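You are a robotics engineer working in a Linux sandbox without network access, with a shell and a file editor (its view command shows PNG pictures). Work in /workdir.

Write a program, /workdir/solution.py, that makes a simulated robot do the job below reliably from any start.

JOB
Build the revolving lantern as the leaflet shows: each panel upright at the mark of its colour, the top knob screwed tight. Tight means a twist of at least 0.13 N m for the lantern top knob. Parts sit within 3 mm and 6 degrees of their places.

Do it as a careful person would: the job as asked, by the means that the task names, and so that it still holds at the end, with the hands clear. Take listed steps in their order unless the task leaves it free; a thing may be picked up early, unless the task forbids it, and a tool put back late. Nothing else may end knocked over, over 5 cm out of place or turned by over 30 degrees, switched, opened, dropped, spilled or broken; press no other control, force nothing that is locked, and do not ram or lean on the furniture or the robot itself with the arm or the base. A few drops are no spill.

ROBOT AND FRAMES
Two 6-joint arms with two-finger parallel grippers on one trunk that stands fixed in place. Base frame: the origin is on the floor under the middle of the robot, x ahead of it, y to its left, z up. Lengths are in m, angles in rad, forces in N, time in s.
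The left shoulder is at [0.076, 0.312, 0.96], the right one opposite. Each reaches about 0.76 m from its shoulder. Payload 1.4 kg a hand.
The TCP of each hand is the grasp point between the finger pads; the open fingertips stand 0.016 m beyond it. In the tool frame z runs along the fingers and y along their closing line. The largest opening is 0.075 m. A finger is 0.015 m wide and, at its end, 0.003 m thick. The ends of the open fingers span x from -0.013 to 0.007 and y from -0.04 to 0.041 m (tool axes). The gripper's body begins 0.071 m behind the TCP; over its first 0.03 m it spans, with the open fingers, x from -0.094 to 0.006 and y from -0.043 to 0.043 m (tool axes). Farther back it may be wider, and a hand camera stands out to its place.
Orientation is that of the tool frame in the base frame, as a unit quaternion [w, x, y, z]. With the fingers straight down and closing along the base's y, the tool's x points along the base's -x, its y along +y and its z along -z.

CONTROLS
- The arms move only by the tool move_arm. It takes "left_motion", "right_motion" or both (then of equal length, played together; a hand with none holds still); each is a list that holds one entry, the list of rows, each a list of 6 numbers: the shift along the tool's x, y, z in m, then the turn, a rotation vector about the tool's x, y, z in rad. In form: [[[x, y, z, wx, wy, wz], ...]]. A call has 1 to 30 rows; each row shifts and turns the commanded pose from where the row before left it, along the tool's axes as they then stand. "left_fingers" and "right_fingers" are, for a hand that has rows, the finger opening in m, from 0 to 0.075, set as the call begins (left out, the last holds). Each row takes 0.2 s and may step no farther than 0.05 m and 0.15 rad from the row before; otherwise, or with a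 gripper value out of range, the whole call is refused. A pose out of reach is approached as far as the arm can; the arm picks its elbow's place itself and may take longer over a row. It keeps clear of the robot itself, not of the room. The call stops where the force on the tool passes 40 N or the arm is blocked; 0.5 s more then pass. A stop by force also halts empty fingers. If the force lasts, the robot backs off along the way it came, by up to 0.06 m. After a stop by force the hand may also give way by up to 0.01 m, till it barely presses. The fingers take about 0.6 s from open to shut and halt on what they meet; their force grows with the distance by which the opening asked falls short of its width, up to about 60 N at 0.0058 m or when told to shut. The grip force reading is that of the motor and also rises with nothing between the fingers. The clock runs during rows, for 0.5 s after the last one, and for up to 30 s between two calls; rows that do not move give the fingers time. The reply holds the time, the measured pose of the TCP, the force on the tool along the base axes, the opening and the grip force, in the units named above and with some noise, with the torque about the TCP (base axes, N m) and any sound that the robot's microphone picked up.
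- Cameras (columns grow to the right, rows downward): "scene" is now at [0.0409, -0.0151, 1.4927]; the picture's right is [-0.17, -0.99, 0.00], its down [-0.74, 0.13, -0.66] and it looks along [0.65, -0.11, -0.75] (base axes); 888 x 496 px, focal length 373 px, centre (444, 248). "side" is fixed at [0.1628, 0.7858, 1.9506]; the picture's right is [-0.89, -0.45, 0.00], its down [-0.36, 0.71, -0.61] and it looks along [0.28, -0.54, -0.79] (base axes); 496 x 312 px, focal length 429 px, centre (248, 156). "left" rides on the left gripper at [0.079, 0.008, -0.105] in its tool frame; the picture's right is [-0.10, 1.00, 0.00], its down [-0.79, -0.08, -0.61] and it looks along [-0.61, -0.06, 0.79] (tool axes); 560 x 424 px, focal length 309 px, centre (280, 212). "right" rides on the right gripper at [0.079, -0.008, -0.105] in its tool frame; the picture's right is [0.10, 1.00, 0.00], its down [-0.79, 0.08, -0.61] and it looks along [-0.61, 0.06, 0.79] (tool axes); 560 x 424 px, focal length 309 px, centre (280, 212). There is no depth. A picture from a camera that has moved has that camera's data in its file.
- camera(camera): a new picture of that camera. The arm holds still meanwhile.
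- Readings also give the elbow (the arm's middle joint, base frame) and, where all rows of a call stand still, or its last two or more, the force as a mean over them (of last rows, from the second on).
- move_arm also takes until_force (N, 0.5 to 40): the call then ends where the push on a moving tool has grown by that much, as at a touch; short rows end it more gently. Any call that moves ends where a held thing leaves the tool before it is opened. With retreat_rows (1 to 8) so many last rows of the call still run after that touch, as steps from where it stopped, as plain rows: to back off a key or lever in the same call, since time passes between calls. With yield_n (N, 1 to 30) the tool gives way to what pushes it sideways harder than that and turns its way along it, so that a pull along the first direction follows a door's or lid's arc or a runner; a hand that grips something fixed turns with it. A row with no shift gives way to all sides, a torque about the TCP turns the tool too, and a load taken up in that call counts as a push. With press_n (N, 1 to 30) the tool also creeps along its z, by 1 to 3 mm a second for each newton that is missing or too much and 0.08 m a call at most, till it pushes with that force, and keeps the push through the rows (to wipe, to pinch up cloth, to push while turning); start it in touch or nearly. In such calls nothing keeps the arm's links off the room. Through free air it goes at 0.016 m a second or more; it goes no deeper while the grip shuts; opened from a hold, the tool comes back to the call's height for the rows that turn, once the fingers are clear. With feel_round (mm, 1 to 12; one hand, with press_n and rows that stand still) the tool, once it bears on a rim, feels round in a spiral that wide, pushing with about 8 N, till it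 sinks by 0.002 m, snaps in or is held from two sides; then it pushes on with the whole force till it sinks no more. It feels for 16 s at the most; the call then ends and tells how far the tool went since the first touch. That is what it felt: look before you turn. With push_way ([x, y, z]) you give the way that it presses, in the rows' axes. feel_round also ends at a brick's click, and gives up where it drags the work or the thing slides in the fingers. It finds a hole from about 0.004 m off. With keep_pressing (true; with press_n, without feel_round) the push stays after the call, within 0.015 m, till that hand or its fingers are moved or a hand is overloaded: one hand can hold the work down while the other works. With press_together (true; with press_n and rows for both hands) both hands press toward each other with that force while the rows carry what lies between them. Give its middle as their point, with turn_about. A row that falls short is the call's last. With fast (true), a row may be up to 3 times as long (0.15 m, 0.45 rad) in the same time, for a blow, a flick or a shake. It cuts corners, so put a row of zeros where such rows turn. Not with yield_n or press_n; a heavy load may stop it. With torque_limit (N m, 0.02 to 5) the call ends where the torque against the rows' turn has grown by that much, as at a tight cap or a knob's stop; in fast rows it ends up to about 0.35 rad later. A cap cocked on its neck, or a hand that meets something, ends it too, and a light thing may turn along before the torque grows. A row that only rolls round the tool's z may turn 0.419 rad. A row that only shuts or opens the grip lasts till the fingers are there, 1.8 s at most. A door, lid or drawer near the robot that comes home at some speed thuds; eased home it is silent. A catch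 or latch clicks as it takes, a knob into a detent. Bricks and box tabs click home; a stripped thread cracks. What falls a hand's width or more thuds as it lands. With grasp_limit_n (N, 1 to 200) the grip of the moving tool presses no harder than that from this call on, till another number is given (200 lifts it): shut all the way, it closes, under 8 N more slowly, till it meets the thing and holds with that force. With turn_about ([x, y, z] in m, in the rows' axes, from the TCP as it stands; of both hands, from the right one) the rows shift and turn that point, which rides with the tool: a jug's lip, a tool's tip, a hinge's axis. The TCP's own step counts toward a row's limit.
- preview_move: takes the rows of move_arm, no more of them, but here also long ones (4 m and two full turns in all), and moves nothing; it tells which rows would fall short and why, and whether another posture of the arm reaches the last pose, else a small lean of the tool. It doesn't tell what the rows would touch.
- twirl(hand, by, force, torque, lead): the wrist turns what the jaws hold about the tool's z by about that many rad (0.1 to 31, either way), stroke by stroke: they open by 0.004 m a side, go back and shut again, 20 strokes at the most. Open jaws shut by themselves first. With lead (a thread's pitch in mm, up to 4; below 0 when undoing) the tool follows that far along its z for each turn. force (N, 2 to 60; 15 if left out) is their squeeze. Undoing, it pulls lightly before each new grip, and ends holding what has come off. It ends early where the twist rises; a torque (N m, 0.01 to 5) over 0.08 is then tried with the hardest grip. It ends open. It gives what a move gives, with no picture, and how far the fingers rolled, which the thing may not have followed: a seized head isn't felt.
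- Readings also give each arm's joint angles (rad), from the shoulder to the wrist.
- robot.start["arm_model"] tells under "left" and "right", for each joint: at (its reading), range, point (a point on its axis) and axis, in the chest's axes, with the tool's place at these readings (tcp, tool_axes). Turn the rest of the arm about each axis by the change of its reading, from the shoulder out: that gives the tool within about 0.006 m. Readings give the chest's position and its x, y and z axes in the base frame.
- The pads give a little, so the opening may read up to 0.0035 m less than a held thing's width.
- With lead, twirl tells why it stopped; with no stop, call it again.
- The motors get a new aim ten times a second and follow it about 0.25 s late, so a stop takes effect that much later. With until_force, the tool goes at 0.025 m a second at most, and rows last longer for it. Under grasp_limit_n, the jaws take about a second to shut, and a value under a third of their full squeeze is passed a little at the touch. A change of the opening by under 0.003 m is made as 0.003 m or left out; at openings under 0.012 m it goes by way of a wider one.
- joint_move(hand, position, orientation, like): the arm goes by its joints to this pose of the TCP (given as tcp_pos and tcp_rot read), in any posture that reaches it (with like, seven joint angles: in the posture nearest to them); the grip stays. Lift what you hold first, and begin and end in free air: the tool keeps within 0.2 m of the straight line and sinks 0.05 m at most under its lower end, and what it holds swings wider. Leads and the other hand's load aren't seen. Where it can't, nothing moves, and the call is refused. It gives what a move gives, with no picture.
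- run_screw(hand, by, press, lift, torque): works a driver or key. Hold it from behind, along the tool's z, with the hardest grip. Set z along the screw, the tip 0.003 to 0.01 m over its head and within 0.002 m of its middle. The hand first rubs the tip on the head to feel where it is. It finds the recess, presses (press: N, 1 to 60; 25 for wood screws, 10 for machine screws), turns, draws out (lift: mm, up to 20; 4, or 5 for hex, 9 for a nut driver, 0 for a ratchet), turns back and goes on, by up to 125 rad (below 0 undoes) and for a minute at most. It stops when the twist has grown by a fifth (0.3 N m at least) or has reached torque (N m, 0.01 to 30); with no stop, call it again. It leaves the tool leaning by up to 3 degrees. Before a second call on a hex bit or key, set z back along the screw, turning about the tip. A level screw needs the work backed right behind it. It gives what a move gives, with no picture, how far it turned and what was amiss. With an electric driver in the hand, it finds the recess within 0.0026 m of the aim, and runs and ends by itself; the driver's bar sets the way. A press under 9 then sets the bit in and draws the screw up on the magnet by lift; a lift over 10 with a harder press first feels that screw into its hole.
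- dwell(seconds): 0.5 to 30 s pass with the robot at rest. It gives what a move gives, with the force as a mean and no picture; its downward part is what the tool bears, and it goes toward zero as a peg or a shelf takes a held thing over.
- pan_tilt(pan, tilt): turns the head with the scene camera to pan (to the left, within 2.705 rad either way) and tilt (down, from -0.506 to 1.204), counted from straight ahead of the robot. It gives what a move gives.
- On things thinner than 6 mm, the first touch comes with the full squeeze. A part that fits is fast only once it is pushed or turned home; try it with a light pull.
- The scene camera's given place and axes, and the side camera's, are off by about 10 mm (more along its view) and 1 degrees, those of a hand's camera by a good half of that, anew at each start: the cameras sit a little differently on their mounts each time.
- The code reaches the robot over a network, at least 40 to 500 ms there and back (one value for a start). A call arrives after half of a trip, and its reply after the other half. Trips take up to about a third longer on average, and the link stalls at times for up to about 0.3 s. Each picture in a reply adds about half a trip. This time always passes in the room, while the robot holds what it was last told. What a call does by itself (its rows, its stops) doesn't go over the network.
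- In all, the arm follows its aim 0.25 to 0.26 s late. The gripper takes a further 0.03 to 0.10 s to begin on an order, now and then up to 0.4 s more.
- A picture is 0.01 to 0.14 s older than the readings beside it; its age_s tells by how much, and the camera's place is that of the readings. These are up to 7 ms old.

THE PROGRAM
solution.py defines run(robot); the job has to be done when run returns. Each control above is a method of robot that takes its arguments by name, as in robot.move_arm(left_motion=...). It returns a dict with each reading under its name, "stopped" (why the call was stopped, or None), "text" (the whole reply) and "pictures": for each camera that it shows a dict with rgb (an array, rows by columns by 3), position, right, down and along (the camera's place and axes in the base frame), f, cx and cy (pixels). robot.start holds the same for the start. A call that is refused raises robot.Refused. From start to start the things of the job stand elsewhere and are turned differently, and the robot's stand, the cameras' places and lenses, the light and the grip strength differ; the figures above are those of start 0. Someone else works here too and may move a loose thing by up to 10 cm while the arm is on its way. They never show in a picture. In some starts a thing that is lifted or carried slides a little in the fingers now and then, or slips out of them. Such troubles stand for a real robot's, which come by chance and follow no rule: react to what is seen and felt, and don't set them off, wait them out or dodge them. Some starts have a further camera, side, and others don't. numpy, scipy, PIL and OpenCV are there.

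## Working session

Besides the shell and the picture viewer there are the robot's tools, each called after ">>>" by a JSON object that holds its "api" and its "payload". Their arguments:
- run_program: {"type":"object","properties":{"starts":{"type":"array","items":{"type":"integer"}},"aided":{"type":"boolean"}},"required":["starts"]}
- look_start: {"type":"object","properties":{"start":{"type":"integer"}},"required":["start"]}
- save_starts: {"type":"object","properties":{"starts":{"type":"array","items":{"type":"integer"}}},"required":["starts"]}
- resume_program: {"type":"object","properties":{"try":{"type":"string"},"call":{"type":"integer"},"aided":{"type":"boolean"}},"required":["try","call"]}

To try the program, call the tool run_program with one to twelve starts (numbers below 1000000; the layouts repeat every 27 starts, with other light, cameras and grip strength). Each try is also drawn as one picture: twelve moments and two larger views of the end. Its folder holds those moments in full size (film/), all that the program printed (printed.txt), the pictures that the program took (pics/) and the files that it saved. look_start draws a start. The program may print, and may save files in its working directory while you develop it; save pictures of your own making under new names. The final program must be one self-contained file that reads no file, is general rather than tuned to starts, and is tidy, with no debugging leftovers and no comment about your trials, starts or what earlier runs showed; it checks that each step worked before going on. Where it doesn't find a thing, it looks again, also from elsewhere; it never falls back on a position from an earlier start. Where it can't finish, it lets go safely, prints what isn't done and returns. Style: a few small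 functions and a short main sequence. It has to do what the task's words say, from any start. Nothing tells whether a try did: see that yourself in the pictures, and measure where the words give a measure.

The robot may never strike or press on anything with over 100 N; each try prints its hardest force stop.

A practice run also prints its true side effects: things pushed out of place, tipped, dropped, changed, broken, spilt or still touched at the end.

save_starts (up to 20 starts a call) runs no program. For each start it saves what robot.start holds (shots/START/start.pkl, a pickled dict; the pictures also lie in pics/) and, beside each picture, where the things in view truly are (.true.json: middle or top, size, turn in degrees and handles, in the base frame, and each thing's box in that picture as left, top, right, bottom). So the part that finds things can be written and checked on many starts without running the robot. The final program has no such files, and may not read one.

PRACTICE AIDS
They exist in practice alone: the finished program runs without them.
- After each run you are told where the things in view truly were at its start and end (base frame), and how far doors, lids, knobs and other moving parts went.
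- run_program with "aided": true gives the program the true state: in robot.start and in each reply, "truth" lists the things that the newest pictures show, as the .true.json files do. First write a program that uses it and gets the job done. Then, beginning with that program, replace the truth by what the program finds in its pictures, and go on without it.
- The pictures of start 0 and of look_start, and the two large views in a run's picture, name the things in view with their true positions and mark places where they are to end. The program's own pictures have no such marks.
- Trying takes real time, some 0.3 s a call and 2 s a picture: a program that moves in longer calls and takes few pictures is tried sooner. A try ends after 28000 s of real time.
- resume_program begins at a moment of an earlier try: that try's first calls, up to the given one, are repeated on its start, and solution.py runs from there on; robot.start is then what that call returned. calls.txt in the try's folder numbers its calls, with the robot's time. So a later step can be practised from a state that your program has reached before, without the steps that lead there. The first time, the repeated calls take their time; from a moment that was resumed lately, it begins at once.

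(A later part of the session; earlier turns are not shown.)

View /tmp/a.png

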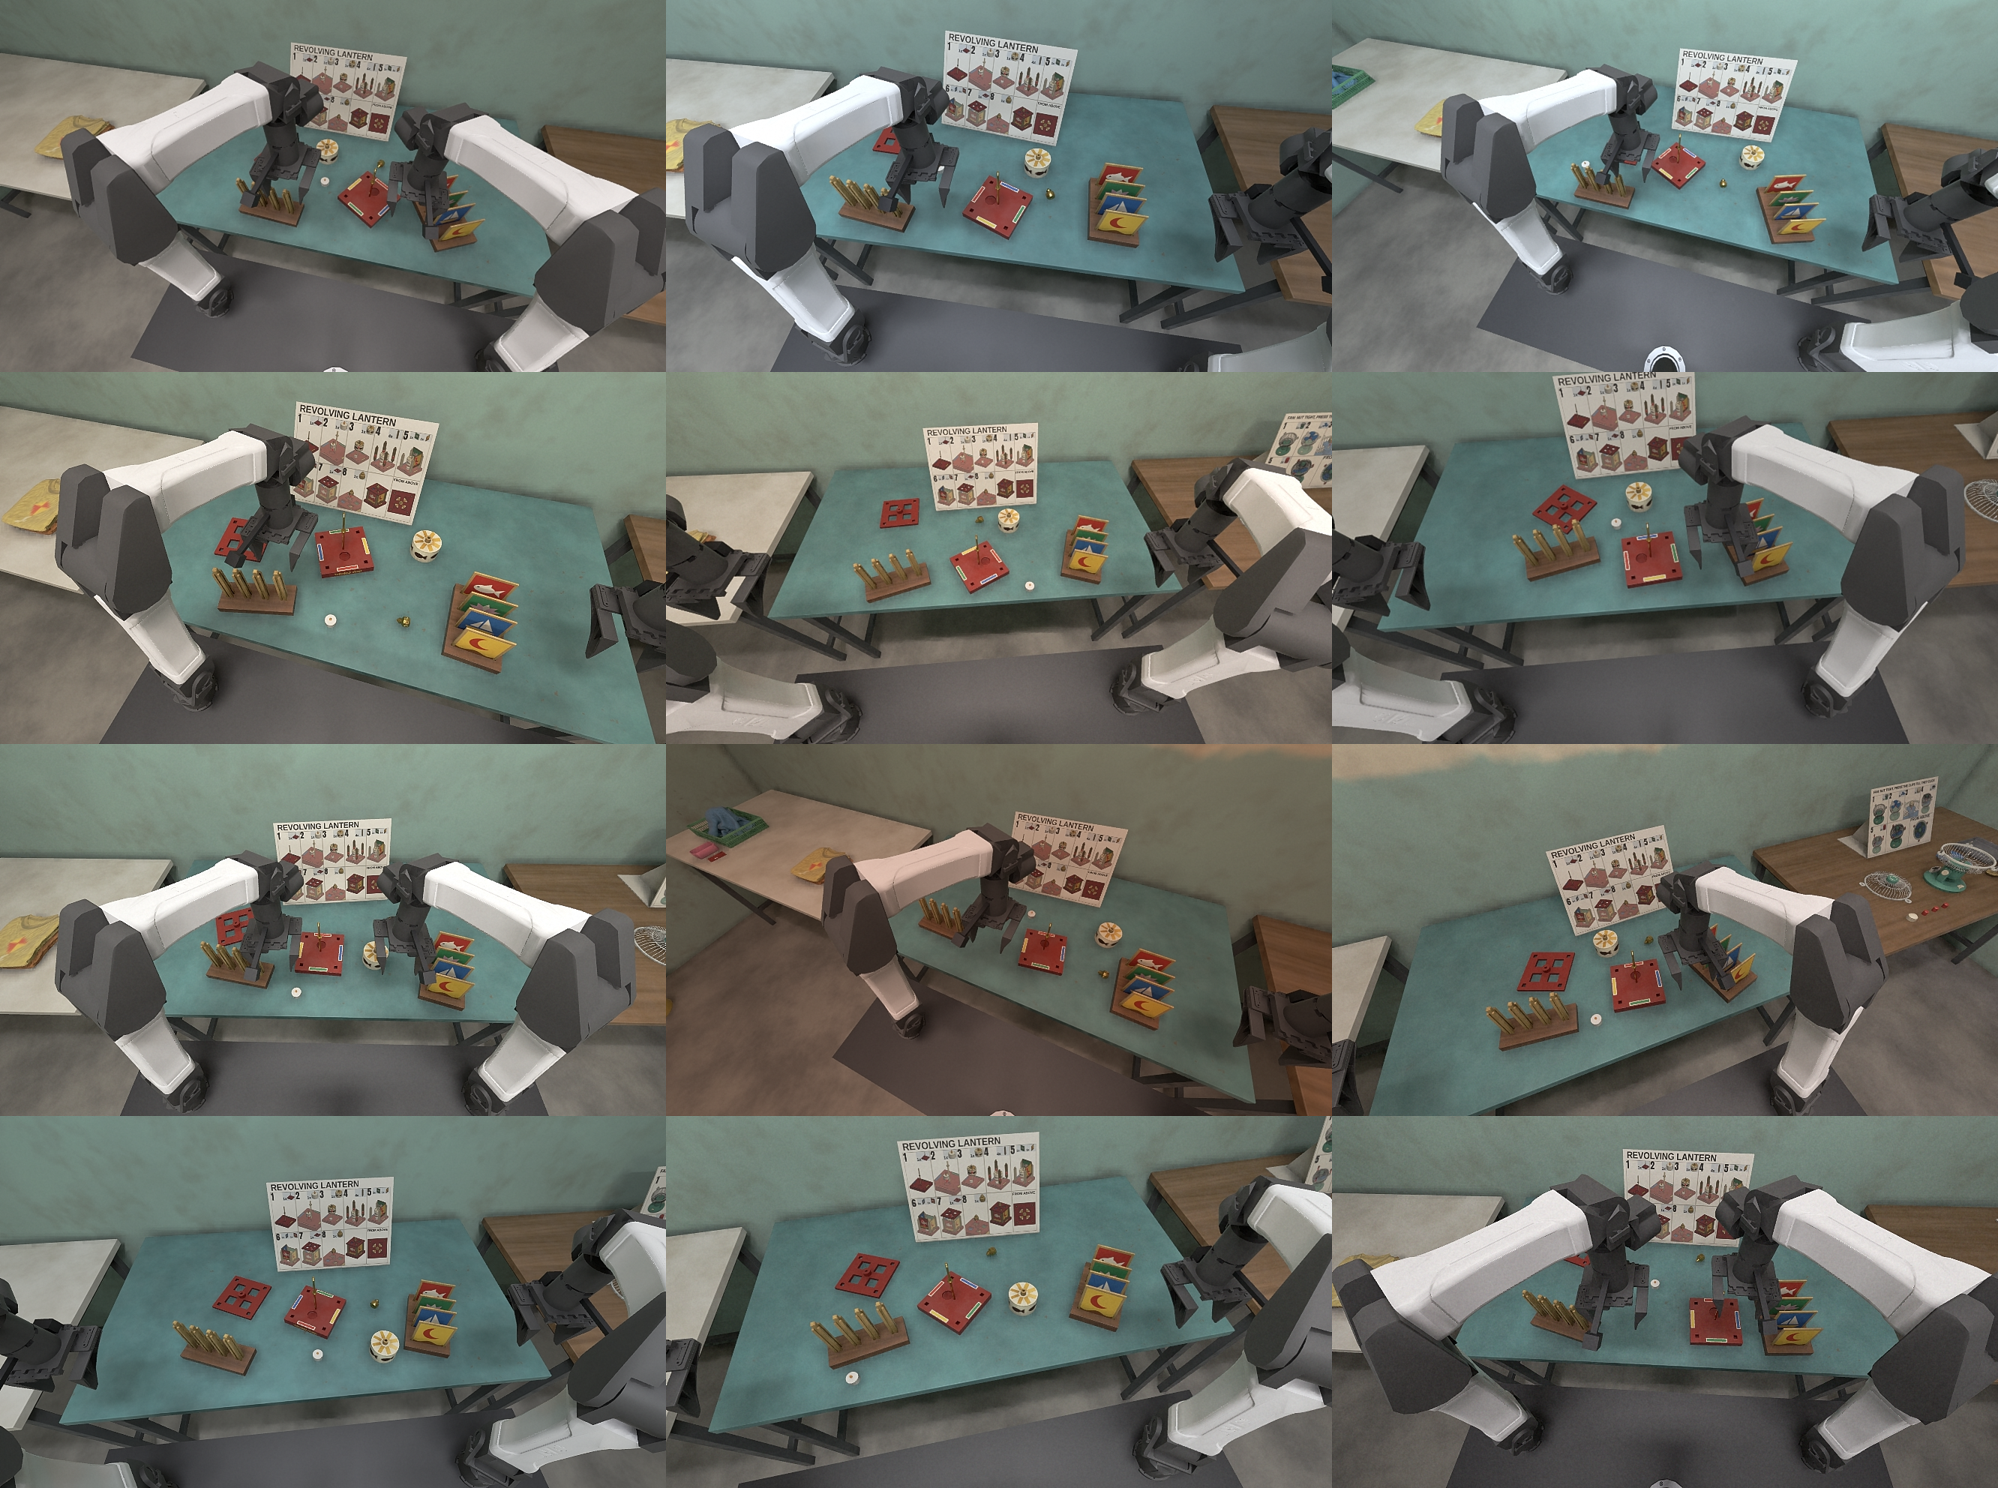

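```bash
cd /workdir; mkdir -p dev; cat > dev/kin0.py <<'E'
import pickle,numpy as np
from scipy.spatial.transform import Rotation as Ro
np.set_printoptions(precision=4,suppress=True,linewidth=150)
for s in (0,1,7):
  d=pickle.load(open(f'shots/{s}/start.pkl','rb'))
  for h in ('left','right'):
    m=d['arm_model'][h]
    at=np.array(m['at']);P=np.array(m['point']);A=np.array(m['axis'])
    # bring to zero config
    R=np.eye(3);t=np.zeros(3)
    q=np.array([0,0,0,np.pi/2,0,np.pi/2,0])
    print(s,h)
    for i in range(7):
        if i==2: continue
        print('  ',R@P[i]+t,R@A[i])
        Ri=Ro.from_rotvec(A[i]/np.linalg.norm(A[i])*(q[i]-at[i])).as_matrix()
        t=t+R@(P[i]-Ri@P[i]);R=R@Ri
    print('  tcp',R@m['tcp']+t,(R@np.array(m['tool_axes']).T).T.round(3).tolist())
E
python3 dev/kin0.py
python3 -c "
from PIL import Image
W=Image.new('RGB',(1680,848))
import glob
for i,(s,c) in enumerate([(0,'right'),(1,'right'),(7,'right'),(1,'left'),(2,'left'),(7,'left')]): W.paste(Image.open(f'shots/{s}/pics/000_{c}.png'),(i%3*560,i//3*424))
W.save('/tmp/a.png')"
```

```text
0 left
   [ 0.06    0.3    -0.0409] [ 0.  0. -1.]
   [0.08 0.3  0.  ] [-0.  1.  0.]
   [0.08  0.3   0.264] [-0.  1. -0.]
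   [0.325 0.3   0.324] [-0.  1. -0.]
   [0.399  0.3    0.3635] [-0.0002 -0.      1.    ]
   [0.4343 0.3    0.3239] [-1.     -0.0001 -0.0002]
  tcp [0.5652 0.3    0.28  ] [[0.0, -0.0, -1.0], [-0.0, 1.0, -0.0], [1.0, 0.0, 0.0]]
0 right
   [ 0.06   -0.3    -0.0409] [0. 0. 1.]
   [ 0.08 -0.3   0.  ] [0.0001 1.     0.    ]
   [ 0.08  -0.3    0.264] [0.0001 1.     0.    ]
   [ 0.3249 -0.3     0.324 ] [0.0001 1.     0.    ]
   [ 0.3989 -0.3     0.3635] [ 0. -0. -1.]
   [ 0.4342 -0.3     0.3241] [ 1.     -0.      0.0001]
  tcp [ 0.5652 -0.3     0.2801] [[0.0, -0.0, -1.0], [0.0, 1.0, 0.0], [1.0, -0.0, 0.0]]
1 left
   [ 0.06    0.3    -0.0409] [ 0.  0. -1.]
   [0.08   0.2999 0.    ] [-0.  1.  0.]
   [0.08   0.2999 0.2639] [-0.  1.  0.]
   [0.325 0.3   0.324] [-0.  1.  0.]
   [0.399  0.3    0.3635] [0. 0. 1.]
   [0.4343 0.3    0.324 ] [-1.     -0.      0.0001]
  tcp [0.5653 0.3    0.28  ] [[-0.0, 0.0, -1.0], [-0.0, 1.0, 0.0], [1.0, 0.0, -0.0]]
1 right
   [ 0.06   -0.3    -0.0409] [0. 0. 1.]
   [ 0.08 -0.3  -0.  ] [-0.0001  1.      0.    ]
   [ 0.08  -0.3    0.264] [-0.0001  1.     -0.    ]
   [ 0.3251 -0.3     0.3239] [-0.0001  1.     -0.    ]
   [ 0.399  -0.3     0.3634] [-0.0001 -0.     -1.    ]
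   [ 0.4344 -0.3     0.3239] [ 1.      0.     -0.0001]
  tcp [ 0.5653 -0.3     0.2799] [[-0.0, -0.0, -1.0], [-0.0, 1.0, -0.0], [1.0, 0.0, -0.0]]
7 left
   [ 0.06    0.3    -0.0409] [ 0.  0. -1.]
   [0.0801 0.3    0.    ] [-0.0001  1.      0.    ]
   [0.08   0.2999 0.264 ] [-0.0001  1.      0.    ]
   [0.325 0.3   0.324] [-0.0001  1.      0.    ]
   [0.399  0.3    0.3636] [0.0001 0.     1.    ]
   [0.4343 0.3    0.324 ] [-1.     -0.      0.0001]
  tcp [0.5653 0.3    0.28  ] [[-0.0, -0.0, -1.0], [-0.0, 1.0, -0.0], [1.0, 0.0, -0.0]]
7 right
   [ 0.06   -0.3    -0.0409] [0. 0. 1.]
   [ 0.08 -0.3   0.  ] [-0.0001  1.      0.    ]
   [ 0.08  -0.3    0.264] [-0.0001  1.      0.    ]
   [ 0.325  -0.2999  0.3239] [-0.0001  1.     -0.    ]
   [ 0.399  -0.3     0.3634] [-0. -0. -1.]
   [ 0.4342 -0.3     0.3239] [ 1.      0.0001 -0.0001]
  tcp [ 0.5653 -0.3     0.2799] [[-0.0, -0.0, -1.0], [-0.0, 1.0, 0.0], [1.0, 0.0, -0.0]]
```

View /tmp/a.png

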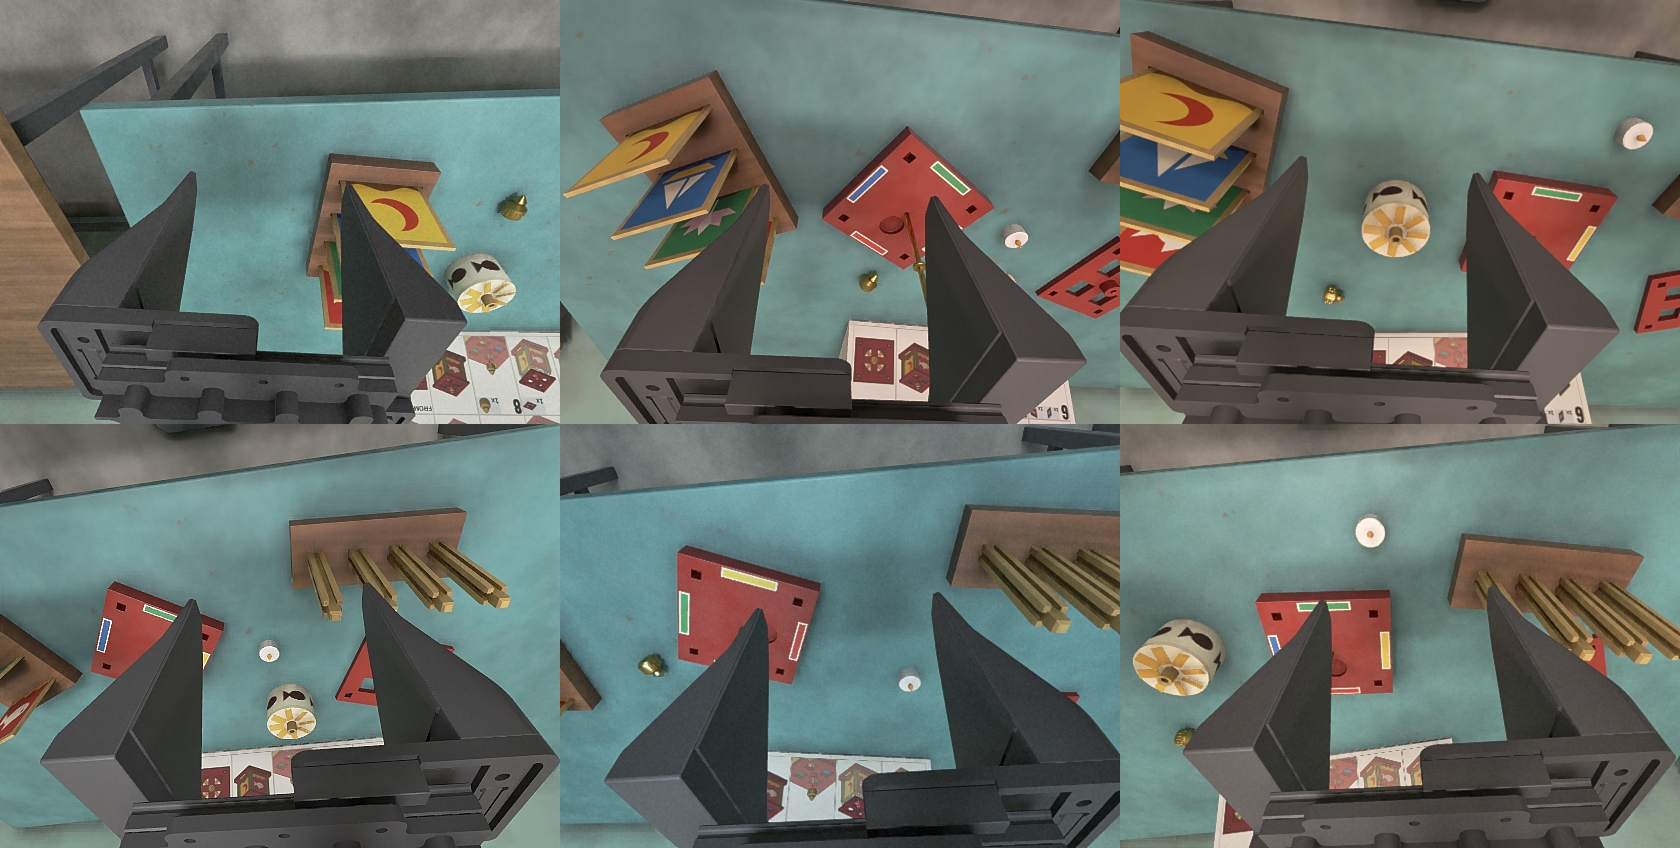

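```bash
cd /workdir; cat > dev/kin.py <<'E'
import numpy as np
from scipy.spatial.transform import Rotation as Ro
R0=np.array([[0,0,1.],[0,1,0],[-1,0,0]])
SIDE={'left':1,'right':-1}
def rot(axis,a): return Ro.from_euler(axis,a).as_matrix()
def pose(R,p):
    T=np.eye(4);T[:3,:3]=R;T[:3,3]=p;return T
def ik(hand,T):
    s=SIDE[hand];R=T[:3,:3]
    W=T[:3,3]-0.1663*R[:,2]-0.044*R[:,0]-[0.06,0.3*s,0.96]
    a=np.arctan2(W[1],W[0])
    ph,ps,ro=Ro.from_matrix(rot('z',-a)@R@R0.T).as_euler('YZX')
    r=np.hypot(W[0],W[1])-0.02-0.074*np.cos(ph);z=W[2]+0.074*np.sin(ph)
    L1,L2=0.264,np.hypot(.245,.06);d=np.hypot(r,z)
    c=(d*d-L1*L1-L2*L2)/(2*L1*L2)
    if abs(c)>1: return None
    e=np.arccos(c)
    q2=np.arctan2(r,z)-np.arctan2(L2*np.sin(e),L1+L2*np.cos(e))
    q3=e+np.arctan2(.06,.245)
    return np.array([-s*a,q2,0,q3,ph-q2-q3+np.pi/2,np.pi/2+s*ps,-s*ro])
def fk(hand,q):
    s=SIDE[hand]
    R=rot('z',-s*q[0]);p=np.array([0.06,0.3*s,0.96])+R@[0.02,0,0]
    R=R@rot('y',q[1]);p=p+R@[0,0,.264]
    R=R@rot('y',q[3]-np.pi/2);p=p+R@[.245,0,.06]
    R=R@rot('y',q[4]);p=p+R@[.074,0,0]
    R=R@rot('z',s*(q[5]-np.pi/2))@rot('x',-s*q[6]);p=p+R@[.1663,0,-.044]
    return pose(R@R0,p)
LO=np.array([-2.58,-1.535,-1,0.035,-1.535,0.035,-2.059]);HI=np.array([3.0,2.059,1,3.05,1.535,3.1,2.059])
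def margin(hand,T):
    q=ik(hand,T)
    if q is None: return -1
    return min((q-LO).min(),(HI-q).min(),q[3]-0.24-0.3)
def down(yaw,tilt=0,az=None):
    """tool down, -x toward yaw; fingers leaned outward toward az by tilt"""
    az=yaw if az is None else az
    return rot('z',az)@rot('y',-tilt)@rot('z',yaw-az)@np.diag([-1.,1,-1])
def read(r,hand):
    w,x,y,z=r[hand+'_tcp_rot'];return pose(Ro.from_quat([x,y,z,w]).as_matrix(),r[hand+'_tcp_pos'])
E
cat > /tmp/t.py <<'E'
import sys;sys.path.insert(0,'dev')
from kin import *
import pickle
np.set_printoptions(precision=4,suppress=True,linewidth=150)
for s in (0,1):
  d=pickle.load(open(f'shots/{s}/start.pkl','rb'))
  for h in SIDE: print(ik(h,read(d,h)),d[h+'_joint angles'],fk(h,d[h+'_joint angles'])[:3,3],d[h+'_tcp_pos'])
# reach
for z in (0.755,0.8,0.85,0.9,0.95,1.0,1.05):
  out=[]
  for roll in (0,90):
   for tilt in (0,15,30,45,60,90):
    ok=[r for r in np.arange(0.1,0.9,0.005) if margin('left',pose(down(np.radians(roll),np.radians(tilt),0),[0.06+r,0.3,z]))>0]
    out.append(f"{ok[0]:.2f}-{ok[-1]:.2f}" if ok else '---------')
   out.append('|')
  print(z,*out)
E
python3 /tmp/t.py
```

```text
[-0.669   0.072   0.      1.8205  1.2376  1.5821 -0.667 ] [-0.668, 0.072, 0.0, 1.82, 1.237, 1.583, -0.667] [0.2451 0.4833 0.9625] [0.2448, 0.4832, 0.9624]
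[-0.4952  0.1013  0.      1.7853  1.2466  1.5777 -0.4912] [-0.494, 0.101, 0.0, 1.785, 1.246, 1.58, -0.492] [ 0.2798 -0.4437  0.9633] [0.2796, -0.4435, 0.9631]
[0.4253 0.0753 0.     1.6256 1.436  1.5751 0.4233] [0.426, 0.075, 0.0, 1.625, 1.436, 1.574, 0.424] [0.282  0.18   1.0106] [0.282, 0.1804, 1.0104]
[0.5826 0.3463 0.     1.4847 1.3111 1.5752 0.5786] [0.583, 0.347, 0.0, 1.484, 1.312, 1.574, 0.579] [ 0.3182 -0.1015  0.9629] [0.3184, -0.1018, 0.9629]
0.755 0.10-0.49 0.12-0.55 0.19-0.61 0.25-0.67 0.32-0.71 0.59-0.74 | 0.10-0.53 0.16-0.59 0.22-0.65 0.27-0.70 0.10-0.73 0.10-0.73 |
0.8 0.10-0.48 0.10-0.54 0.16-0.61 0.24-0.67 0.30-0.72 0.57-0.76 | 0.10-0.52 0.12-0.59 0.21-0.65 0.27-0.70 0.10-0.74 0.10-0.74 |
0.85 0.10-0.47 0.10-0.53 0.10-0.60 0.14-0.66 0.28-0.71 0.53-0.77 | 0.10-0.51 0.10-0.58 0.10-0.64 0.10-0.70 0.10-0.74 0.10-0.76 |
0.9 0.10-0.45 0.10-0.52 0.10-0.58 0.12-0.65 0.18-0.71 0.47-0.77 | 0.10-0.50 0.10-0.56 0.10-0.63 0.10-0.69 0.10-0.73 0.10-0.77 |
0.95 0.10-0.42 0.10-0.49 0.10-0.56 0.10-0.63 0.16-0.69 0.34-0.77 | 0.10-0.46 0.10-0.54 0.10-0.61 0.12-0.67 0.14-0.72 0.10-0.77 |
1.0 0.10-0.35 0.10-0.46 0.10-0.54 0.10-0.61 0.13-0.68 0.24-0.76 | 0.13-0.40 0.10-0.51 0.11-0.58 0.13-0.65 0.15-0.71 0.34-0.77 |
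1.05 --------- 0.12-0.41 0.10-0.50 0.10-0.58 0.13-0.65 0.22-0.75 | --------- 0.15-0.47 0.12-0.55 0.14-0.63 0.15-0.69 0.22-0.76 |
```

```bash
cd /workdir; cat > solution.py <<'E'
import os,sys
def run(robot):
    print(os.getcwd(),os.listdir('.'),__file__ if '__file__' in globals() else None)
    print(os.path.exists('/workdir/dev/kin.py'))
    print([a for a in dir(robot) if not a.startswith('_')])
    print(robot.start.get('truth'))
    def show(r,tag): print(tag,r['time_s'],r['left_tcp_pos'],r['left_tcp_rot'],r['left_contact_force'],r['left_joint angles'],list(r['pictures']))
    r=robot.move_arm(left_motion=[[[-0.03,-0.03,0,0,0,0]]*3]);print(r['text']);show(r,'big');print(r.keys())
    for i in range(3): show(robot.move_arm(left_motion=[[[0]*6]]),'zero')
    for ax in range(3):
        for sg in (1,-1):
            for i in range(8):
                row=[0]*6;row[ax]=0.002*sg
                show(robot.move_arm(left_motion=[[row]]),f'ax{ax} {sg}')
    r=robot.camera(camera='left');print(r['text'],r.keys())
    print(robot.preview_move(left_motion=[[[-0.6,0,0,0,0,0]]]))
    print(robot.dwell(seconds=1)['text'])
E
```

```text
(no output)
```

>>> {"api": "run_program", "payload": {"starts": [0], "aided": true}}

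```text
start 0: the program ran to its end; ended at 50 s after 55 calls; force stops 0; side effects: none; picture: runs/003_start0/film.png
truly, at the start (base frame, m): lantern base middle [0.485, 0.062, 0.83], turned -62.0 degrees; battery tea light middle [0.353, -0.097, 0.755], turned 109.0 degrees; paper fish drum middle [0.589, -0.144, 0.774], turned -162.0 degrees; grooved post middle [0.438, 0.391, 0.824], turned -72.0 degrees; grooved post middle [0.453, 0.345, 0.824], turned -72.0 degrees; grooved post middle [0.468, 0.3, 0.824], turned -72.0 degrees; grooved post middle [0.482, 0.254, 0.824], turned -72.0 degrees; carp panel middle [0.553, -0.344, 0.805], turned -97.0 degrees; moon panel middle [0.404, -0.325, 0.805], turned -97.0 degrees; lotus panel middle [0.5, -0.337, 0.805], turned -97.0 degrees; boat panel middle [0.454, -0.331, 0.805], turned -97.0 degrees; lantern roof middle [0.71, 0.321, 0.752], turned -47.0 degrees; lantern top knob middle [0.448, -0.138, 0.753], turned -6.0 degrees; slotted block middle [0.477, -0.334, 0.753], turned -97.0 degrees; post block middle [0.46, 0.323, 0.752], turned -72.0 degrees
truly, at the end (base frame, m): lantern base middle [0.485, 0.062, 0.83], turned -62.0 degrees; battery tea light middle [0.353, -0.097, 0.755], turned 109.0 degrees; paper fish drum middle [0.589, -0.144, 0.774], turned -162.0 degrees; grooved post middle [0.438, 0.391, 0.824], turned -72.0 degrees; grooved post middle [0.453, 0.345, 0.824], turned -72.0 degrees; grooved post middle [0.468, 0.3, 0.824], turned -72.0 degrees; grooved post middle [0.482, 0.254, 0.824], turned -72.0 degrees; carp panel middle [0.553, -0.344, 0.805], turned -97.0 degrees; moon panel middle [0.404, -0.325, 0.805], turned -97.0 degrees; lotus panel middle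 [0.5, -0.337, 0.805], turned -97.0 degrees; boat panel middle [0.454, -0.331, 0.805], turned -97.0 degrees; lantern roof middle [0.71, 0.321, 0.752], turned -47.0 degrees; lantern top knob middle [0.448, -0.138, 0.753], turned -6.0 degrees; post block middle [0.46, 0.323, 0.752], turned -72.0 degrees; slotted block middle [0.477, -0.334, 0.753], turned -97.0 degrees
'yaw': -72.0, 'tilt': 0, 'foot_top_z': [0.75, 0.898]}, {'name': 'grooved post', 'centre': [0.453, 0.345, 0.824], 'size': [0.018, 0.018, 0.148], 'yaw': -72.0, 'tilt': 0, 'foot_top_z': [0.75, 0.898]}, {'name': 'grooved post', 'centre': [0.468, 0.3, 0.824], 'size': [0.018, 0.018, 0.148], 'yaw': -72.0, 'tilt': 0, 'foot_top_z': [0.75, 0.898]}, {'name': 'grooved post', 'centre': [0.482, 0.254, 0.824], 'size': [0.018, 0.018, 0.148], 'yaw': -72.0, 'tilt': 0, 'foot_top_z': [0.75, 0.898]}, {'name': 'carp panel', 'centre': [0.553, -0.344, 0.805], 'size': [0.101, 0.004, 0.119], 'yaw': -97.0, 'tilt': 2, 'foot_top_z': [0.746, 0.865]}, {'name': 'moon panel', 'centre': [0.404, -0.325, 0.805], 'size': [0.101, 0.004, 0.119], 'yaw': -97.0, 'tilt': 2, 'foot_top_z': [0.746, 0.865]}, {'name': 'lotus panel', 'centre': [0.5, -0.337, 0.805], 'size': [0.101, 0.004, 0.119], 'yaw': -97.0, 'tilt': 2, 'foot_top_z': [0.746, 0.865]}, {'name': 'boat panel', 'centre': [0.454, -0.331, 0.805], 'size': [0.101, 0.004, 0.119], 'yaw': -97.0, 'tilt': 2, 'foot_top_z': [0.746, 0.865]}, {'name': 'lantern roof', 'centre': [0.71, 0.321, 0.752], 'size': [0.146, 0.146, 0.024], 'yaw': -47.0, 'tilt': 0, 'foot_top_z': [0.74, 0.764]}, {'name': 'lantern top knob', 'centre': [0.448, -0.138, 0.753], 'size': [0.026, 0.026, 0.033], 'yaw': -6.0, 'tilt': 89, 'foot_top_z': [0.74, 0.766]}, {'name': 'post block', 'centre': [0.46, 0.323, 0.752], 'size': [0.2, 0.08, 0.024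], 'yaw': -72.0, 'tilt': 0, 'foot_top_z': [0.74, 0.764]}, {'name': 'slotted block', 'centre': [0.477, -0.334, 0.753], 'size': [0.13, 0.2, 0.026], 'yaw': -97.0, 'tilt': 0, 'foot_top_z': [0.74, 0.766]}], 'pictures': {}}
time_s: 49.6
left_tcp_pos: [0.3347, 0.3928, 0.958]
left_tcp_rot: [-0.002, -0.001, 1.0, 0.004]
left_contact_force: [0.2, -0.2, -0.8]
left_mean force: [-0.33, 0.18, -1.18]
left_ft_torque: [-0.04, -0.07, 0.02]
left_gripper_width: 0.0749
left_finger_force: 0.0
left_joint angles: [-0.278, 0.23, 0.0, 1.655, 1.257, 1.581, -0.276]
left_elbow: [0.137, 0.322, 1.2169]
right_tcp_pos: [0.2795, -0.4436, 0.9631]
right_tcp_rot: [0.002, 0.002, 1.0, -0.005]
right_contact_force: [0.0, -0.5, 0.7]
right_mean force: [0.14, -0.25, -0.02]
right_ft_torque: [0.05, 0.03, 0.04]
right_gripper_width: 0.0749
right_finger_force: 0.1
right_joint angles: [-0.494, 0.101, 0.0, 1.785, 1.246, 1.58, -0.492]
right_elbow: [0.1008, -0.322, 1.223]
chest position: [-0.0, 0.0001, 0.9599]
chest axes: [[1.0, 0.0, 0.0], [0.0, 1.0, 0.0], [0.0, 0.0, 1.0]]
head pan, tilt: [-0.171, 0.848]
```

```bash
cd /workdir; ls -R runs/003_start0 | head -40; cut -c1-260 runs/003_start0/printed.txt | grep -v '^right_\|^chest' | head -120; head -5 runs/003_start0/calls.txt
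```

```text
runs/003_start0:
calls.txt
film
film.png
pics
printed.txt
solution.py

runs/003_start0/film:
00_0s.png
01_6s.png
02_11s.png
03_17s.png
04_22s.png
05_27s.png
06_27s.png
07_33s.png
08_38s.png
09_44s.png
10_50s.png
11_50s.png

runs/003_start0/pics:
000_left.json
000_left.png
000_right.json
000_right.png
000_scene.json
000_scene.png
000_side.json
000_side.png
061_left.json
061_left.png
/workdir/runs/003_start0 ['.link', 'solution.py', 'printed.txt', 'pics'] solution.py
True
['Refused', 'start']
[{'name': 'lantern base', 'centre': [0.485, 0.062, 0.83], 'size': [0.152, 0.152, 0.18], 'yaw': -62.0, 'tilt': 0, 'foot_top_z': [0.74, 0.92]}, {'name': 'battery tea light', 'centre': [0.353, -0.097, 0.755], 'size': [0.03, 0.03, 0.031], 'yaw': 109.0, 'tilt': 0, 
time_s: 1.2
left_tcp_pos: [0.3329, 0.3932, 0.9594]
left_tcp_rot: [0.004, 0.0, 1.0, 0.006]
left_contact_force: [-5.8, -0.1, -2.8]
left_ft_torque: [-0.01, -0.1, -0.07]
left_gripper_width: 0.0749
left_finger_force: 0.1
left_joint angles: [-0.281, 0.215, 0.0, 1.669, 1.248, 1.581, -0.283]
left_elbow: [0.1331, 0.3209, 1.2179]
left joints allow a turn about the tool's z of: [1.745, -2.443]
head pan, tilt: [-0.171, 0.848]
big 1.2 [0.3329, 0.3932, 0.9594] [0.004, 0.0, 1.0, 0.006] [-5.8, -0.1, -2.8] [-0.281, 0.215, 0.0, 1.669, 1.248, 1.581, -0.283] []
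dict_keys(['stopped', 'text', 'time_s', 'left_tcp_pos', 'left_tcp_rot', 'left_contact_force', 'left_ft_torque', 'left_gripper_width', 'left_finger_force', 'left_joint angles', 'left_elbow', 'right_tcp_pos', 'right_tcp_rot', 'right_contact_force', 'right_ft_tor
zero 2.1 [0.3333, 0.3933, 0.9594] [0.005, 0.001, 1.0, 0.006] [-1.9, 0.7, -1.4] [-0.281, 0.213, 0.0, 1.669, 1.246, 1.58, -0.283] []
zero 3.0 [0.3334, 0.3931, 0.9594] [0.005, 0.001, 1.0, 0.006] [-1.0, -0.4, -0.6] [-0.281, 0.213, 0.0, 1.669, 1.246, 1.58, -0.283] []
zero 4.0 [0.3334, 0.3931, 0.9594] [0.005, 0.001, 1.0, 0.006] [-2.2, 0.4, 0.0] [-0.281, 0.213, 0.0, 1.669, 1.246, 1.58, -0.283] []
ax0 1 4.8 [0.3334, 0.3932, 0.9595] [0.005, 0.001, 1.0, 0.006] [-0.7, 0.1, -0.6] [-0.281, 0.213, 0.0, 1.669, 1.246, 1.58, -0.283] []
ax0 1 5.8 [0.3327, 0.3934, 0.9592] [0.004, 0.0, 1.0, 0.006] [3.2, 0.6, 0.0] [-0.283, 0.213, 0.0, 1.67, 1.246, 1.58, -0.283] []
ax0 1 6.7 [0.3305, 0.3933, 0.9594] [0.002, -0.001, 1.0, 0.005] [1.1, -0.1, -0.6] [-0.284, 0.209, 0.0, 1.674, 1.251, 1.58, -0.283] []
ax0 1 7.6 [0.3292, 0.3929, 0.9592] [0.001, -0.001, 1.0, 0.005] [1.3, -0.7, 0.5] [-0.283, 0.206, 0.0, 1.681, 1.251, 1.58, -0.283] []
ax0 1 8.5 [0.3263, 0.3923, 0.9596] [0.001, -0.001, 1.0, 0.005] [2.6, -0.1, 1.1] [-0.284, 0.195, 0.0, 1.691, 1.25, 1.58, -0.283] []
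ax0 1 9.4 [0.3241, 0.3915, 0.9599] [0.001, -0.001, 1.0, 0.005] [4.6, -0.2, 0.7] [-0.284, 0.187, 0.0, 1.7, 1.25, 1.58, -0.283] []
ax0 1 10.2 [0.323, 0.3918, 0.9612] [0.002, -0.001, 1.0, 0.005] [2.7, 0.4, 0.4] [-0.286, 0.18, 0.0, 1.703, 1.251, 1.58, -0.284] []
ax0 1 11.2 [0.3211, 0.392, 0.9612] [0.002, -0.002, 1.0, 0.005] [1.5, 0.2, 0.8] [-0.288, 0.175, 0.0, 1.71, 1.251, 1.58, -0.286] []
ax0 -1 12.0 [0.3209, 0.392, 0.9612] [0.001, -0.002, 1.0, 0.005] [-2.5, -2.1, -2.8] [-0.288, 0.175, 0.0, 1.71, 1.253, 1.58, -0.286] []
ax0 -1 12.9 [0.3216, 0.3918, 0.9609] [0.001, -0.001, 1.0, 0.005] [-1.9, -0.8, -0.9] [-0.288, 0.176, 0.0, 1.709, 1.251, 1.58, -0.284] []
ax0 -1 13.9 [0.3232, 0.3921, 0.9619] [0.003, -0.001, 1.0, 0.005] [-1.5, -0.8, -1.0] [-0.286, 0.18, 0.0, 1.7, 1.253, 1.58, -0.284] []
ax0 -1 14.8 [0.3263, 0.3922, 0.9617] [0.003, 0.0, 1.0, 0.006] [-5.1, -1.0, -1.2] [-0.284, 0.19, 0.0, 1.688, 1.255, 1.58, -0.284] []
ax0 -1 15.7 [0.3278, 0.3935, 0.962] [0.003, -0.001, 1.0, 0.006] [-4.9, -1.5, -2.4] [-0.286, 0.197, 0.0, 1.681, 1.255, 1.58, -0.284] []
ax0 -1 16.6 [0.33, 0.3931, 0.9612] [0.003, 0.0, 1.0, 0.005] [-6.1, -0.8, -1.8] [-0.283, 0.206, 0.0, 1.67, 1.257, 1.58, -0.283] []
ax0 -1 17.5 [0.3319, 0.3936, 0.9615] [0.003, 0.0, 1.0, 0.006] [-1.7, 1.0, -0.8] [-0.283, 0.211, 0.0, 1.663, 1.257, 1.58, -0.283] []
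ax0 -1 18.4 [0.3338, 0.3938, 0.9614] [0.004, 0.0, 1.0, 0.006] [-0.9, -0.3, -1.4] [-0.283, 0.218, 0.0, 1.656, 1.258, 1.58, -0.283] []
ax1 1 19.3 [0.3347, 0.3942, 0.9615] [0.004, 0.0, 1.0, 0.006] [-1.2, 0.1, -0.8] [-0.283, 0.222, 0.0, 1.651, 1.258, 1.58, -0.283] []
ax1 1 20.2 [0.3348, 0.3958, 0.9606] [0.003, -0.001, 1.0, 0.006] [-1.2, -1.1, 0.3] [-0.288, 0.227, 0.0, 1.649, 1.258, 1.58, -0.284] []
ax1 1 21.1 [0.3349, 0.3977, 0.9608] [0.003, -0.002, 1.0, 0.006] [-1.8, -1.3, -0.8] [-0.293, 0.229, 0.0, 1.644, 1.258, 1.581, -0.29] []
ax1 1 22.0 [0.3348, 0.3994, 0.9609] [0.002, -0.002, 1.0, 0.005] [-2.1, -1.1, -1.3] [-0.298, 0.23, 0.0, 1.642, 1.262, 1.581, -0.295] []
ax1 1 22.9 [0.3354, 0.4018, 0.9618] [0.003, -0.002, 1.0, 0.006] [-2.7, -1.4, -1.4] [-0.304, 0.234, 0.0, 1.634, 1.264, 1.581, -0.302] []
ax1 1 23.8 [0.3354, 0.403, 0.9618] [0.003, -0.002, 1.0, 0.006] [-2.8, -1.9, -1.0] [-0.307, 0.234, 0.0, 1.634, 1.264, 1.581, -0.304] []
ax1 1 24.7 [0.3347, 0.4052, 0.9611] [0.002, -0.002, 1.0, 0.006] [-3.8, -2.8, -2.6] [-0.314, 0.237, 0.0, 1.634, 1.264, 1.581, -0.311] []
ax1 1 25.6 [0.3355, 0.4073, 0.9612] [0.003, -0.002, 1.0, 0.006] [-0.8, -1.7, -0.6] [-0.319, 0.241, 0.0, 1.628, 1.264, 1.581, -0.316] []
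ax1 -1 26.5 [0.3357, 0.4068, 0.9613] [0.003, -0.001, 1.0, 0.006] [-0.1, 0.8, -0.1] [-0.318, 0.239, 0.0, 1.628, 1.262, 1.581, -0.316] []
ax1 -1 27.4 [0.3356, 0.4052, 0.9605] [0.002, -0.001, 1.0, 0.006] [1.3, -0.4, 1.7] [-0.314, 0.241, 0.0, 1.632, 1.262, 1.581, -0.312] []
ax1 -1 28.3 [0.3357, 0.4041, 0.9606] [0.002, 0.0, 1.0, 0.006] [0.8, 1.6, -0.1] [-0.309, 0.239, 0.0, 1.632, 1.262, 1.581, -0.309] []
ax1 -1 29.2 [0.335, 0.4022, 0.9596] [-0.001, 0.0, 1.0, 0.005] [-4.5, -0.7, -3.5] [-0.305, 0.241, 0.0, 1.637, 1.264, 1.581, -0.304] []
ax1 -1 30.1 [0.3356, 0.3998, 0.9595] [0.0, 0.0, 1.0, 0.005] [1.7, 0.5, 0.4] [-0.298, 0.239, 0.0, 1.637, 1.262, 1.581, -0.297] []
ax1 -1 31.0 [0.3349, 0.3973, 0.9594] [-0.001, 0.0, 1.0, 0.005] [-1.7, 0.4, -1.2] [-0.291, 0.236, 0.0, 1.642, 1.262, 1.581, -0.29] []
ax1 -1 31.9 [0.3348, 0.3955, 0.9595] [-0.001, 0.0, 1.0, 0.004] [2.7, 1.0, 0.2] [-0.286, 0.234, 0.0, 1.646, 1.262, 1.581, -0.286] []
ax1 -1 32.8 [0.3351, 0.3934, 0.9597] [-0.001, -0.001, 1.0, 0.005] [1.2, -0.3, 1.0] [-0.281, 0.23, 0.0, 1.648, 1.262, 1.581, -0.279] []
ax2 1 33.7 [0.3349, 0.3933, 0.9584] [-0.001, 0.0, 1.0, 0.005] [2.3, 0.6, 0.7] [-0.281, 0.23, 0.0, 1.653, 1.257, 1.581, -0.279] []
ax2 1 34.6 [0.335, 0.3932, 0.9562] [0.0, -0.001, 1.0, 0.005] [-0.7, -0.5, -0.6] [-0.279, 0.23, 0.0, 1.662, 1.246, 1.581, -0.279] []
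ax2 1 35.5 [0.3352, 0.3927, 0.9546] [0.0, 0.0, 1.0, 0.005] [3.8, 1.9, 1.5] [-0.278, 0.23, 0.0, 1.669, 1.239, 1.581, -0.278] []
ax2 1 36.4 [0.3358, 0.3929, 0.954] [0.002, -0.001, 1.0, 0.005] [0.4, 0.7, 0.8] [-0.278, 0.23, 0.0, 1.669, 1.236, 1.581, -0.278] []
ax2 1 37.4 [0.3361, 0.3932, 0.9533] [0.002, -0.001, 1.0, 0.006] [0.8, -0.1, 0.8] [-0.279, 0.23, 0.0, 1.672, 1.23, 1.581, -0.278] []
ax2 1 38.3 [0.3353, 0.3927, 0.9505] [0.001, -0.001, 1.0, 0.005] [1.4, 0.8, 1.0] [-0.278, 0.23, 0.0, 1.684, 1.222, 1.581, -0.278] []
ax2 1 39.2 [0.3357, 0.3934, 0.9496] [0.002, -0.001, 1.0, 0.006] [1.6, 0.1, 0.7] [-0.279, 0.23, 0.0, 1.688, 1.216, 1.581, -0.278] []
ax2 1 40.1 [0.3359, 0.393, 0.9468] [0.002, -0.001, 1.0, 0.006] [0.8, 0.6, 1.8] [-0.278, 0.232, 0.0, 1.696, 1.204, 1.581, -0.278] []
ax2 -1 41.0 [0.3357, 0.3928, 0.9469] [0.002, -0.001, 1.0, 0.006] [-1.8, 0.3, -0.4] [-0.278, 0.232, 0.0, 1.696, 1.206, 1.581, -0.278] []
ax2 -1 42.0 [0.3354, 0.3927, 0.9471] [0.002, -0.001, 1.0, 0.005] [0.9, 0.5, 0.0] [-0.278, 0.23, 0.0, 1.696, 1.208, 1.581, -0.278] []
ax2 -1 43.0 [0.3345, 0.3929, 0.9488] [0.0, -0.001, 1.0, 0.005] [-1.3, -0.3, -1.3] [-0.279, 0.23, 0.0, 1.691, 1.216, 1.581, -0.278] []
ax2 -1 43.9 [0.3349, 0.393, 0.9498] [0.001, -0.001, 1.0, 0.005] [-1.3, -0.5, -1.3] [-0.279, 0.23, 0.0, 1.686, 1.22, 1.581, -0.278] []
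ax2 -1 44.8 [0.3339, 0.3931, 0.9517] [-0.002, -0.001, 1.0, 0.004] [-0.6, 0.4, -2.5] [-0.279, 0.23, 0.0, 1.681, 1.23, 1.581, -0.278] []
ax2 -1 45.7 [0.3344, 0.3929, 0.9535] [-0.001, -0.001, 1.0, 0.005] [-0.2, -0.3, -0.9] [-0.279, 0.23, 0.0, 1.672, 1.237, 1.581, -0.278] []
ax2 -1 46.5 [0.3343, 0.3925, 0.9552] [-0.002, -0.001, 1.0, 0.004] [-0.1, 0.9, -1.0] [-0.278, 0.23, 0.0, 1.667, 1.246, 1.581, -0.276] []
ax2 -1 47.5 [0.3345, 0.3926, 0.958] [-0.002, -0.001, 1.0, 0.004] [-1.3, 0.0, -1.9] [-0.278, 0.23, 0.0, 1.655, 1.257, 1.581, -0.276] []
taken dict_keys(['stopped', 'text', 'taken', 'truth', 'pictures'])
{'stopped': None, 'text': 'left hand would fall short: row 1 (row 1: joint 4 at its end (1 is at the shoulder); short by 0.477 m and 0.0 rad; no clear posture reaches the last pose from here)', 'left hand would fall short': 'row 1 (row 1: joint 4 at its end (1
time_s: 49.6
left_tcp_pos: [0.3347, 0.3928, 0.958]
left_tcp_rot: [-0.002, -0.001, 1.0, 0.004]
left_contact_force: [0.2, -0.2, -0.8]
left_mean force: [-0.33, 0.18, -1.18]
left_ft_torque: [-0.04, -0.07, 0.02]
left_gripper_width: 0.0749
left_finger_force: 0.0
left_joint angles: [-0.278, 0.23, 0.0, 1.655, 1.257, 1.581, -0.276]
left_elbow: [0.137, 0.322, 1.2169]
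head pan, tilt: [-0.171, 0.848]
1 1.2 s move_arm
2 2.1 s move_arm
3 3.0 s move_arm
4 4.0 s move_arm
5 4.8 s move_arm
```

```bash
cd /workdir; cat > dev/rb.py <<'E'
import pickle,numpy as np
from kin import *
np.set_printoptions(precision=4,suppress=True,linewidth=170)
class Bot:
    def __init__(s,robot):
        s.r=robot;s.last=robot.start;s.cmd={h:read(robot.start,h) for h in SIDE};s.log=[]
        s.truth={}
        s.note(robot.start)
    def note(s,r):
        for t in r.get('truth') or []:
            s.truth.setdefault(t['name'],t)
    def T(s,name): return np.array(s.truth[name]['centre']),np.radians(s.truth[name]['yaw'])
    def rows(s,A,B,step=0.03,turn=0.12):
        d=B[:3,3]-A[:3,3];w=Ro.from_matrix(A[:3,:3].T@B[:3,:3]).as_rotvec()
        n=max(1,int(np.ceil(max(np.linalg.norm(d)/step,np.linalg.norm(w)/turn))))
        out=[]
        for i in range(n):
            R=A[:3,:3]@Ro.from_rotvec(w*i/n).as_matrix()
            out.append([float(v) for v in np.r_[R.T@d/n,w/n]])
        return out
    def go(s,h,T,step=0.03,turn=0.12,fingers=None,hold=0,**kw):
        rows=s.rows(s.cmd[h],T,step,turn)+[[0.]*6]*hold
        if fingers is not None: kw[h+'_fingers']=float(fingers)
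        for i in range(0,len(rows),30):
            r=s.r.move_arm(**{h+'_motion':[rows[i:i+30]]},**kw);s.last=r
            if r['stopped']: print('STOP',r['stopped']);s.cmd[h]=read(r,h);return r
        s.cmd[h]=T.copy();return r
    def snap(s,cam,tag=''):
        r=s.r.camera(camera=cam);p=r['pictures'][cam]
        s.log.append(dict(cam=cam,tag=tag,pic=p,truth=r.get('truth'),read={k:v for k,v in s.last.items() if k not in('pictures','text','truth')}))
        return p
    def save(s): pickle.dump(s.log,open('log.pkl','wb'))
CAM={h:np.array([0.079,0.008*SIDE[h],-0.105]) for h in SIDE}
E
cat > solution.py <<'E'
import sys;sys.path.insert(0,'/workdir/dev')
from rb import *
def run(robot):
    b=Bot(robot);d=np.radians
    def visit(h,p,views,tag):
        for roll,tilt,off in views:
            az=np.arctan2(p[1]-0.3*SIDE[h],p[0]-0.06)
            R=down(az+d(roll),d(tilt),az)
            T=pose(R,p+R@np.array(off))
            if margin(h,T)<0: print('skip',tag,roll,tilt);continue
            up=b.cmd[h].copy()
            b.go(h,T,hold=1);b.snap(h,f'{tag} {roll} {tilt}')
            print(tag,roll,tilt,read(b.last,h)[:3,3]-T[:3,3])
    def high(h,xy,z=1.0):
        T=b.cmd[h].copy();T[2,3]=max(T[2,3],z-0.04);b.go(h,T)
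        az=np.arctan2(xy[1]-0.3*SIDE[h],xy[0]-0.06);b.go(h,pose(down(az,d(25)),[xy[0],xy[1],z]))
    print(b.truth.keys())
    p,_=b.T('post block');p[2]=0.925
    high('left',p[:2]-[.03,0],0.97)
    visit('left',p,[(0,10,(0,0,0)),(0,30,(0,0,0)),(60,10,(0,0,0)),(-60,10,(0,0,0))],'post')
    p,_=b.T('lantern roof');p[2]=0.80
    high('left',[0.55,0.32],0.98)
    visit('left',p+[-0.03,0,0.1],[(0,45,(0,0,0)),(50,45,(0,0,0))],'roof')
    visit('left',p,[(90,45,(0,0,0))],'roof')
    high('left',[0.55,0.32],0.98)
    p,_=b.T('lantern base');p[2]=0.95
    high('left',p[:2],0.98)
    visit('left',p,[(0,25,(0,0,0)),(0,25,(0.03,0,0)),(60,25,(0,0,0)),(-60,25,(0,0,0))],'base')
    high('left',[0.3,0.4])
    p,_=b.T('lantern top knob');p[2]=0.79
    high('right',p[:2],0.96)
    visit('right',p,[(0,0,(0,0,0)),(0,20,(0,0,0)),(60,0,(0,0,0)),(-60,0,(0,0,0))],'knob')
    p,_=b.T('battery tea light');p[2]=0.79
    visit('right',p+[0,0,0.05],[(0,0,(0,0,0))],'light')
    visit('right',p,[(0,0,(0,0,0)),(0,20,(0,0,0))],'light')
    p,_=b.T('paper fish drum');p[2]=0.84
    visit('right',p+[-0.1,0,0.05],[(0,20,(0,0,0))],'drum')
    visit('right',p,[(0,30,(0,0,0)),(0,22,(0,0,0))],'drum')
    p,_=b.T('lantern base');p[2]=0.80
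    visit('right',p+[-0.06,-0.07,0.04],[(0,5,(0,0,0))],'base')
    visit('right',p+[-0.03,-0.035,0.0],[(0,15,(0,0,0))],'base')
    visit('right',p+[-0.06,-0.07,0.04],[(0,5,(0,0,0))],'base')
    p,_=b.T('moon panel');p[2]=0.90
    high('right',[0.4,-0.15],0.96)
    high('right',p[:2],0.96)
    visit('right',p,[(0,0,(0,0,0)),(90,10,(0,0,0)),(-90,10,(0,0,0))],'panel')
    b.snap('scene');b.save()
E
```

```text
(no output)
```

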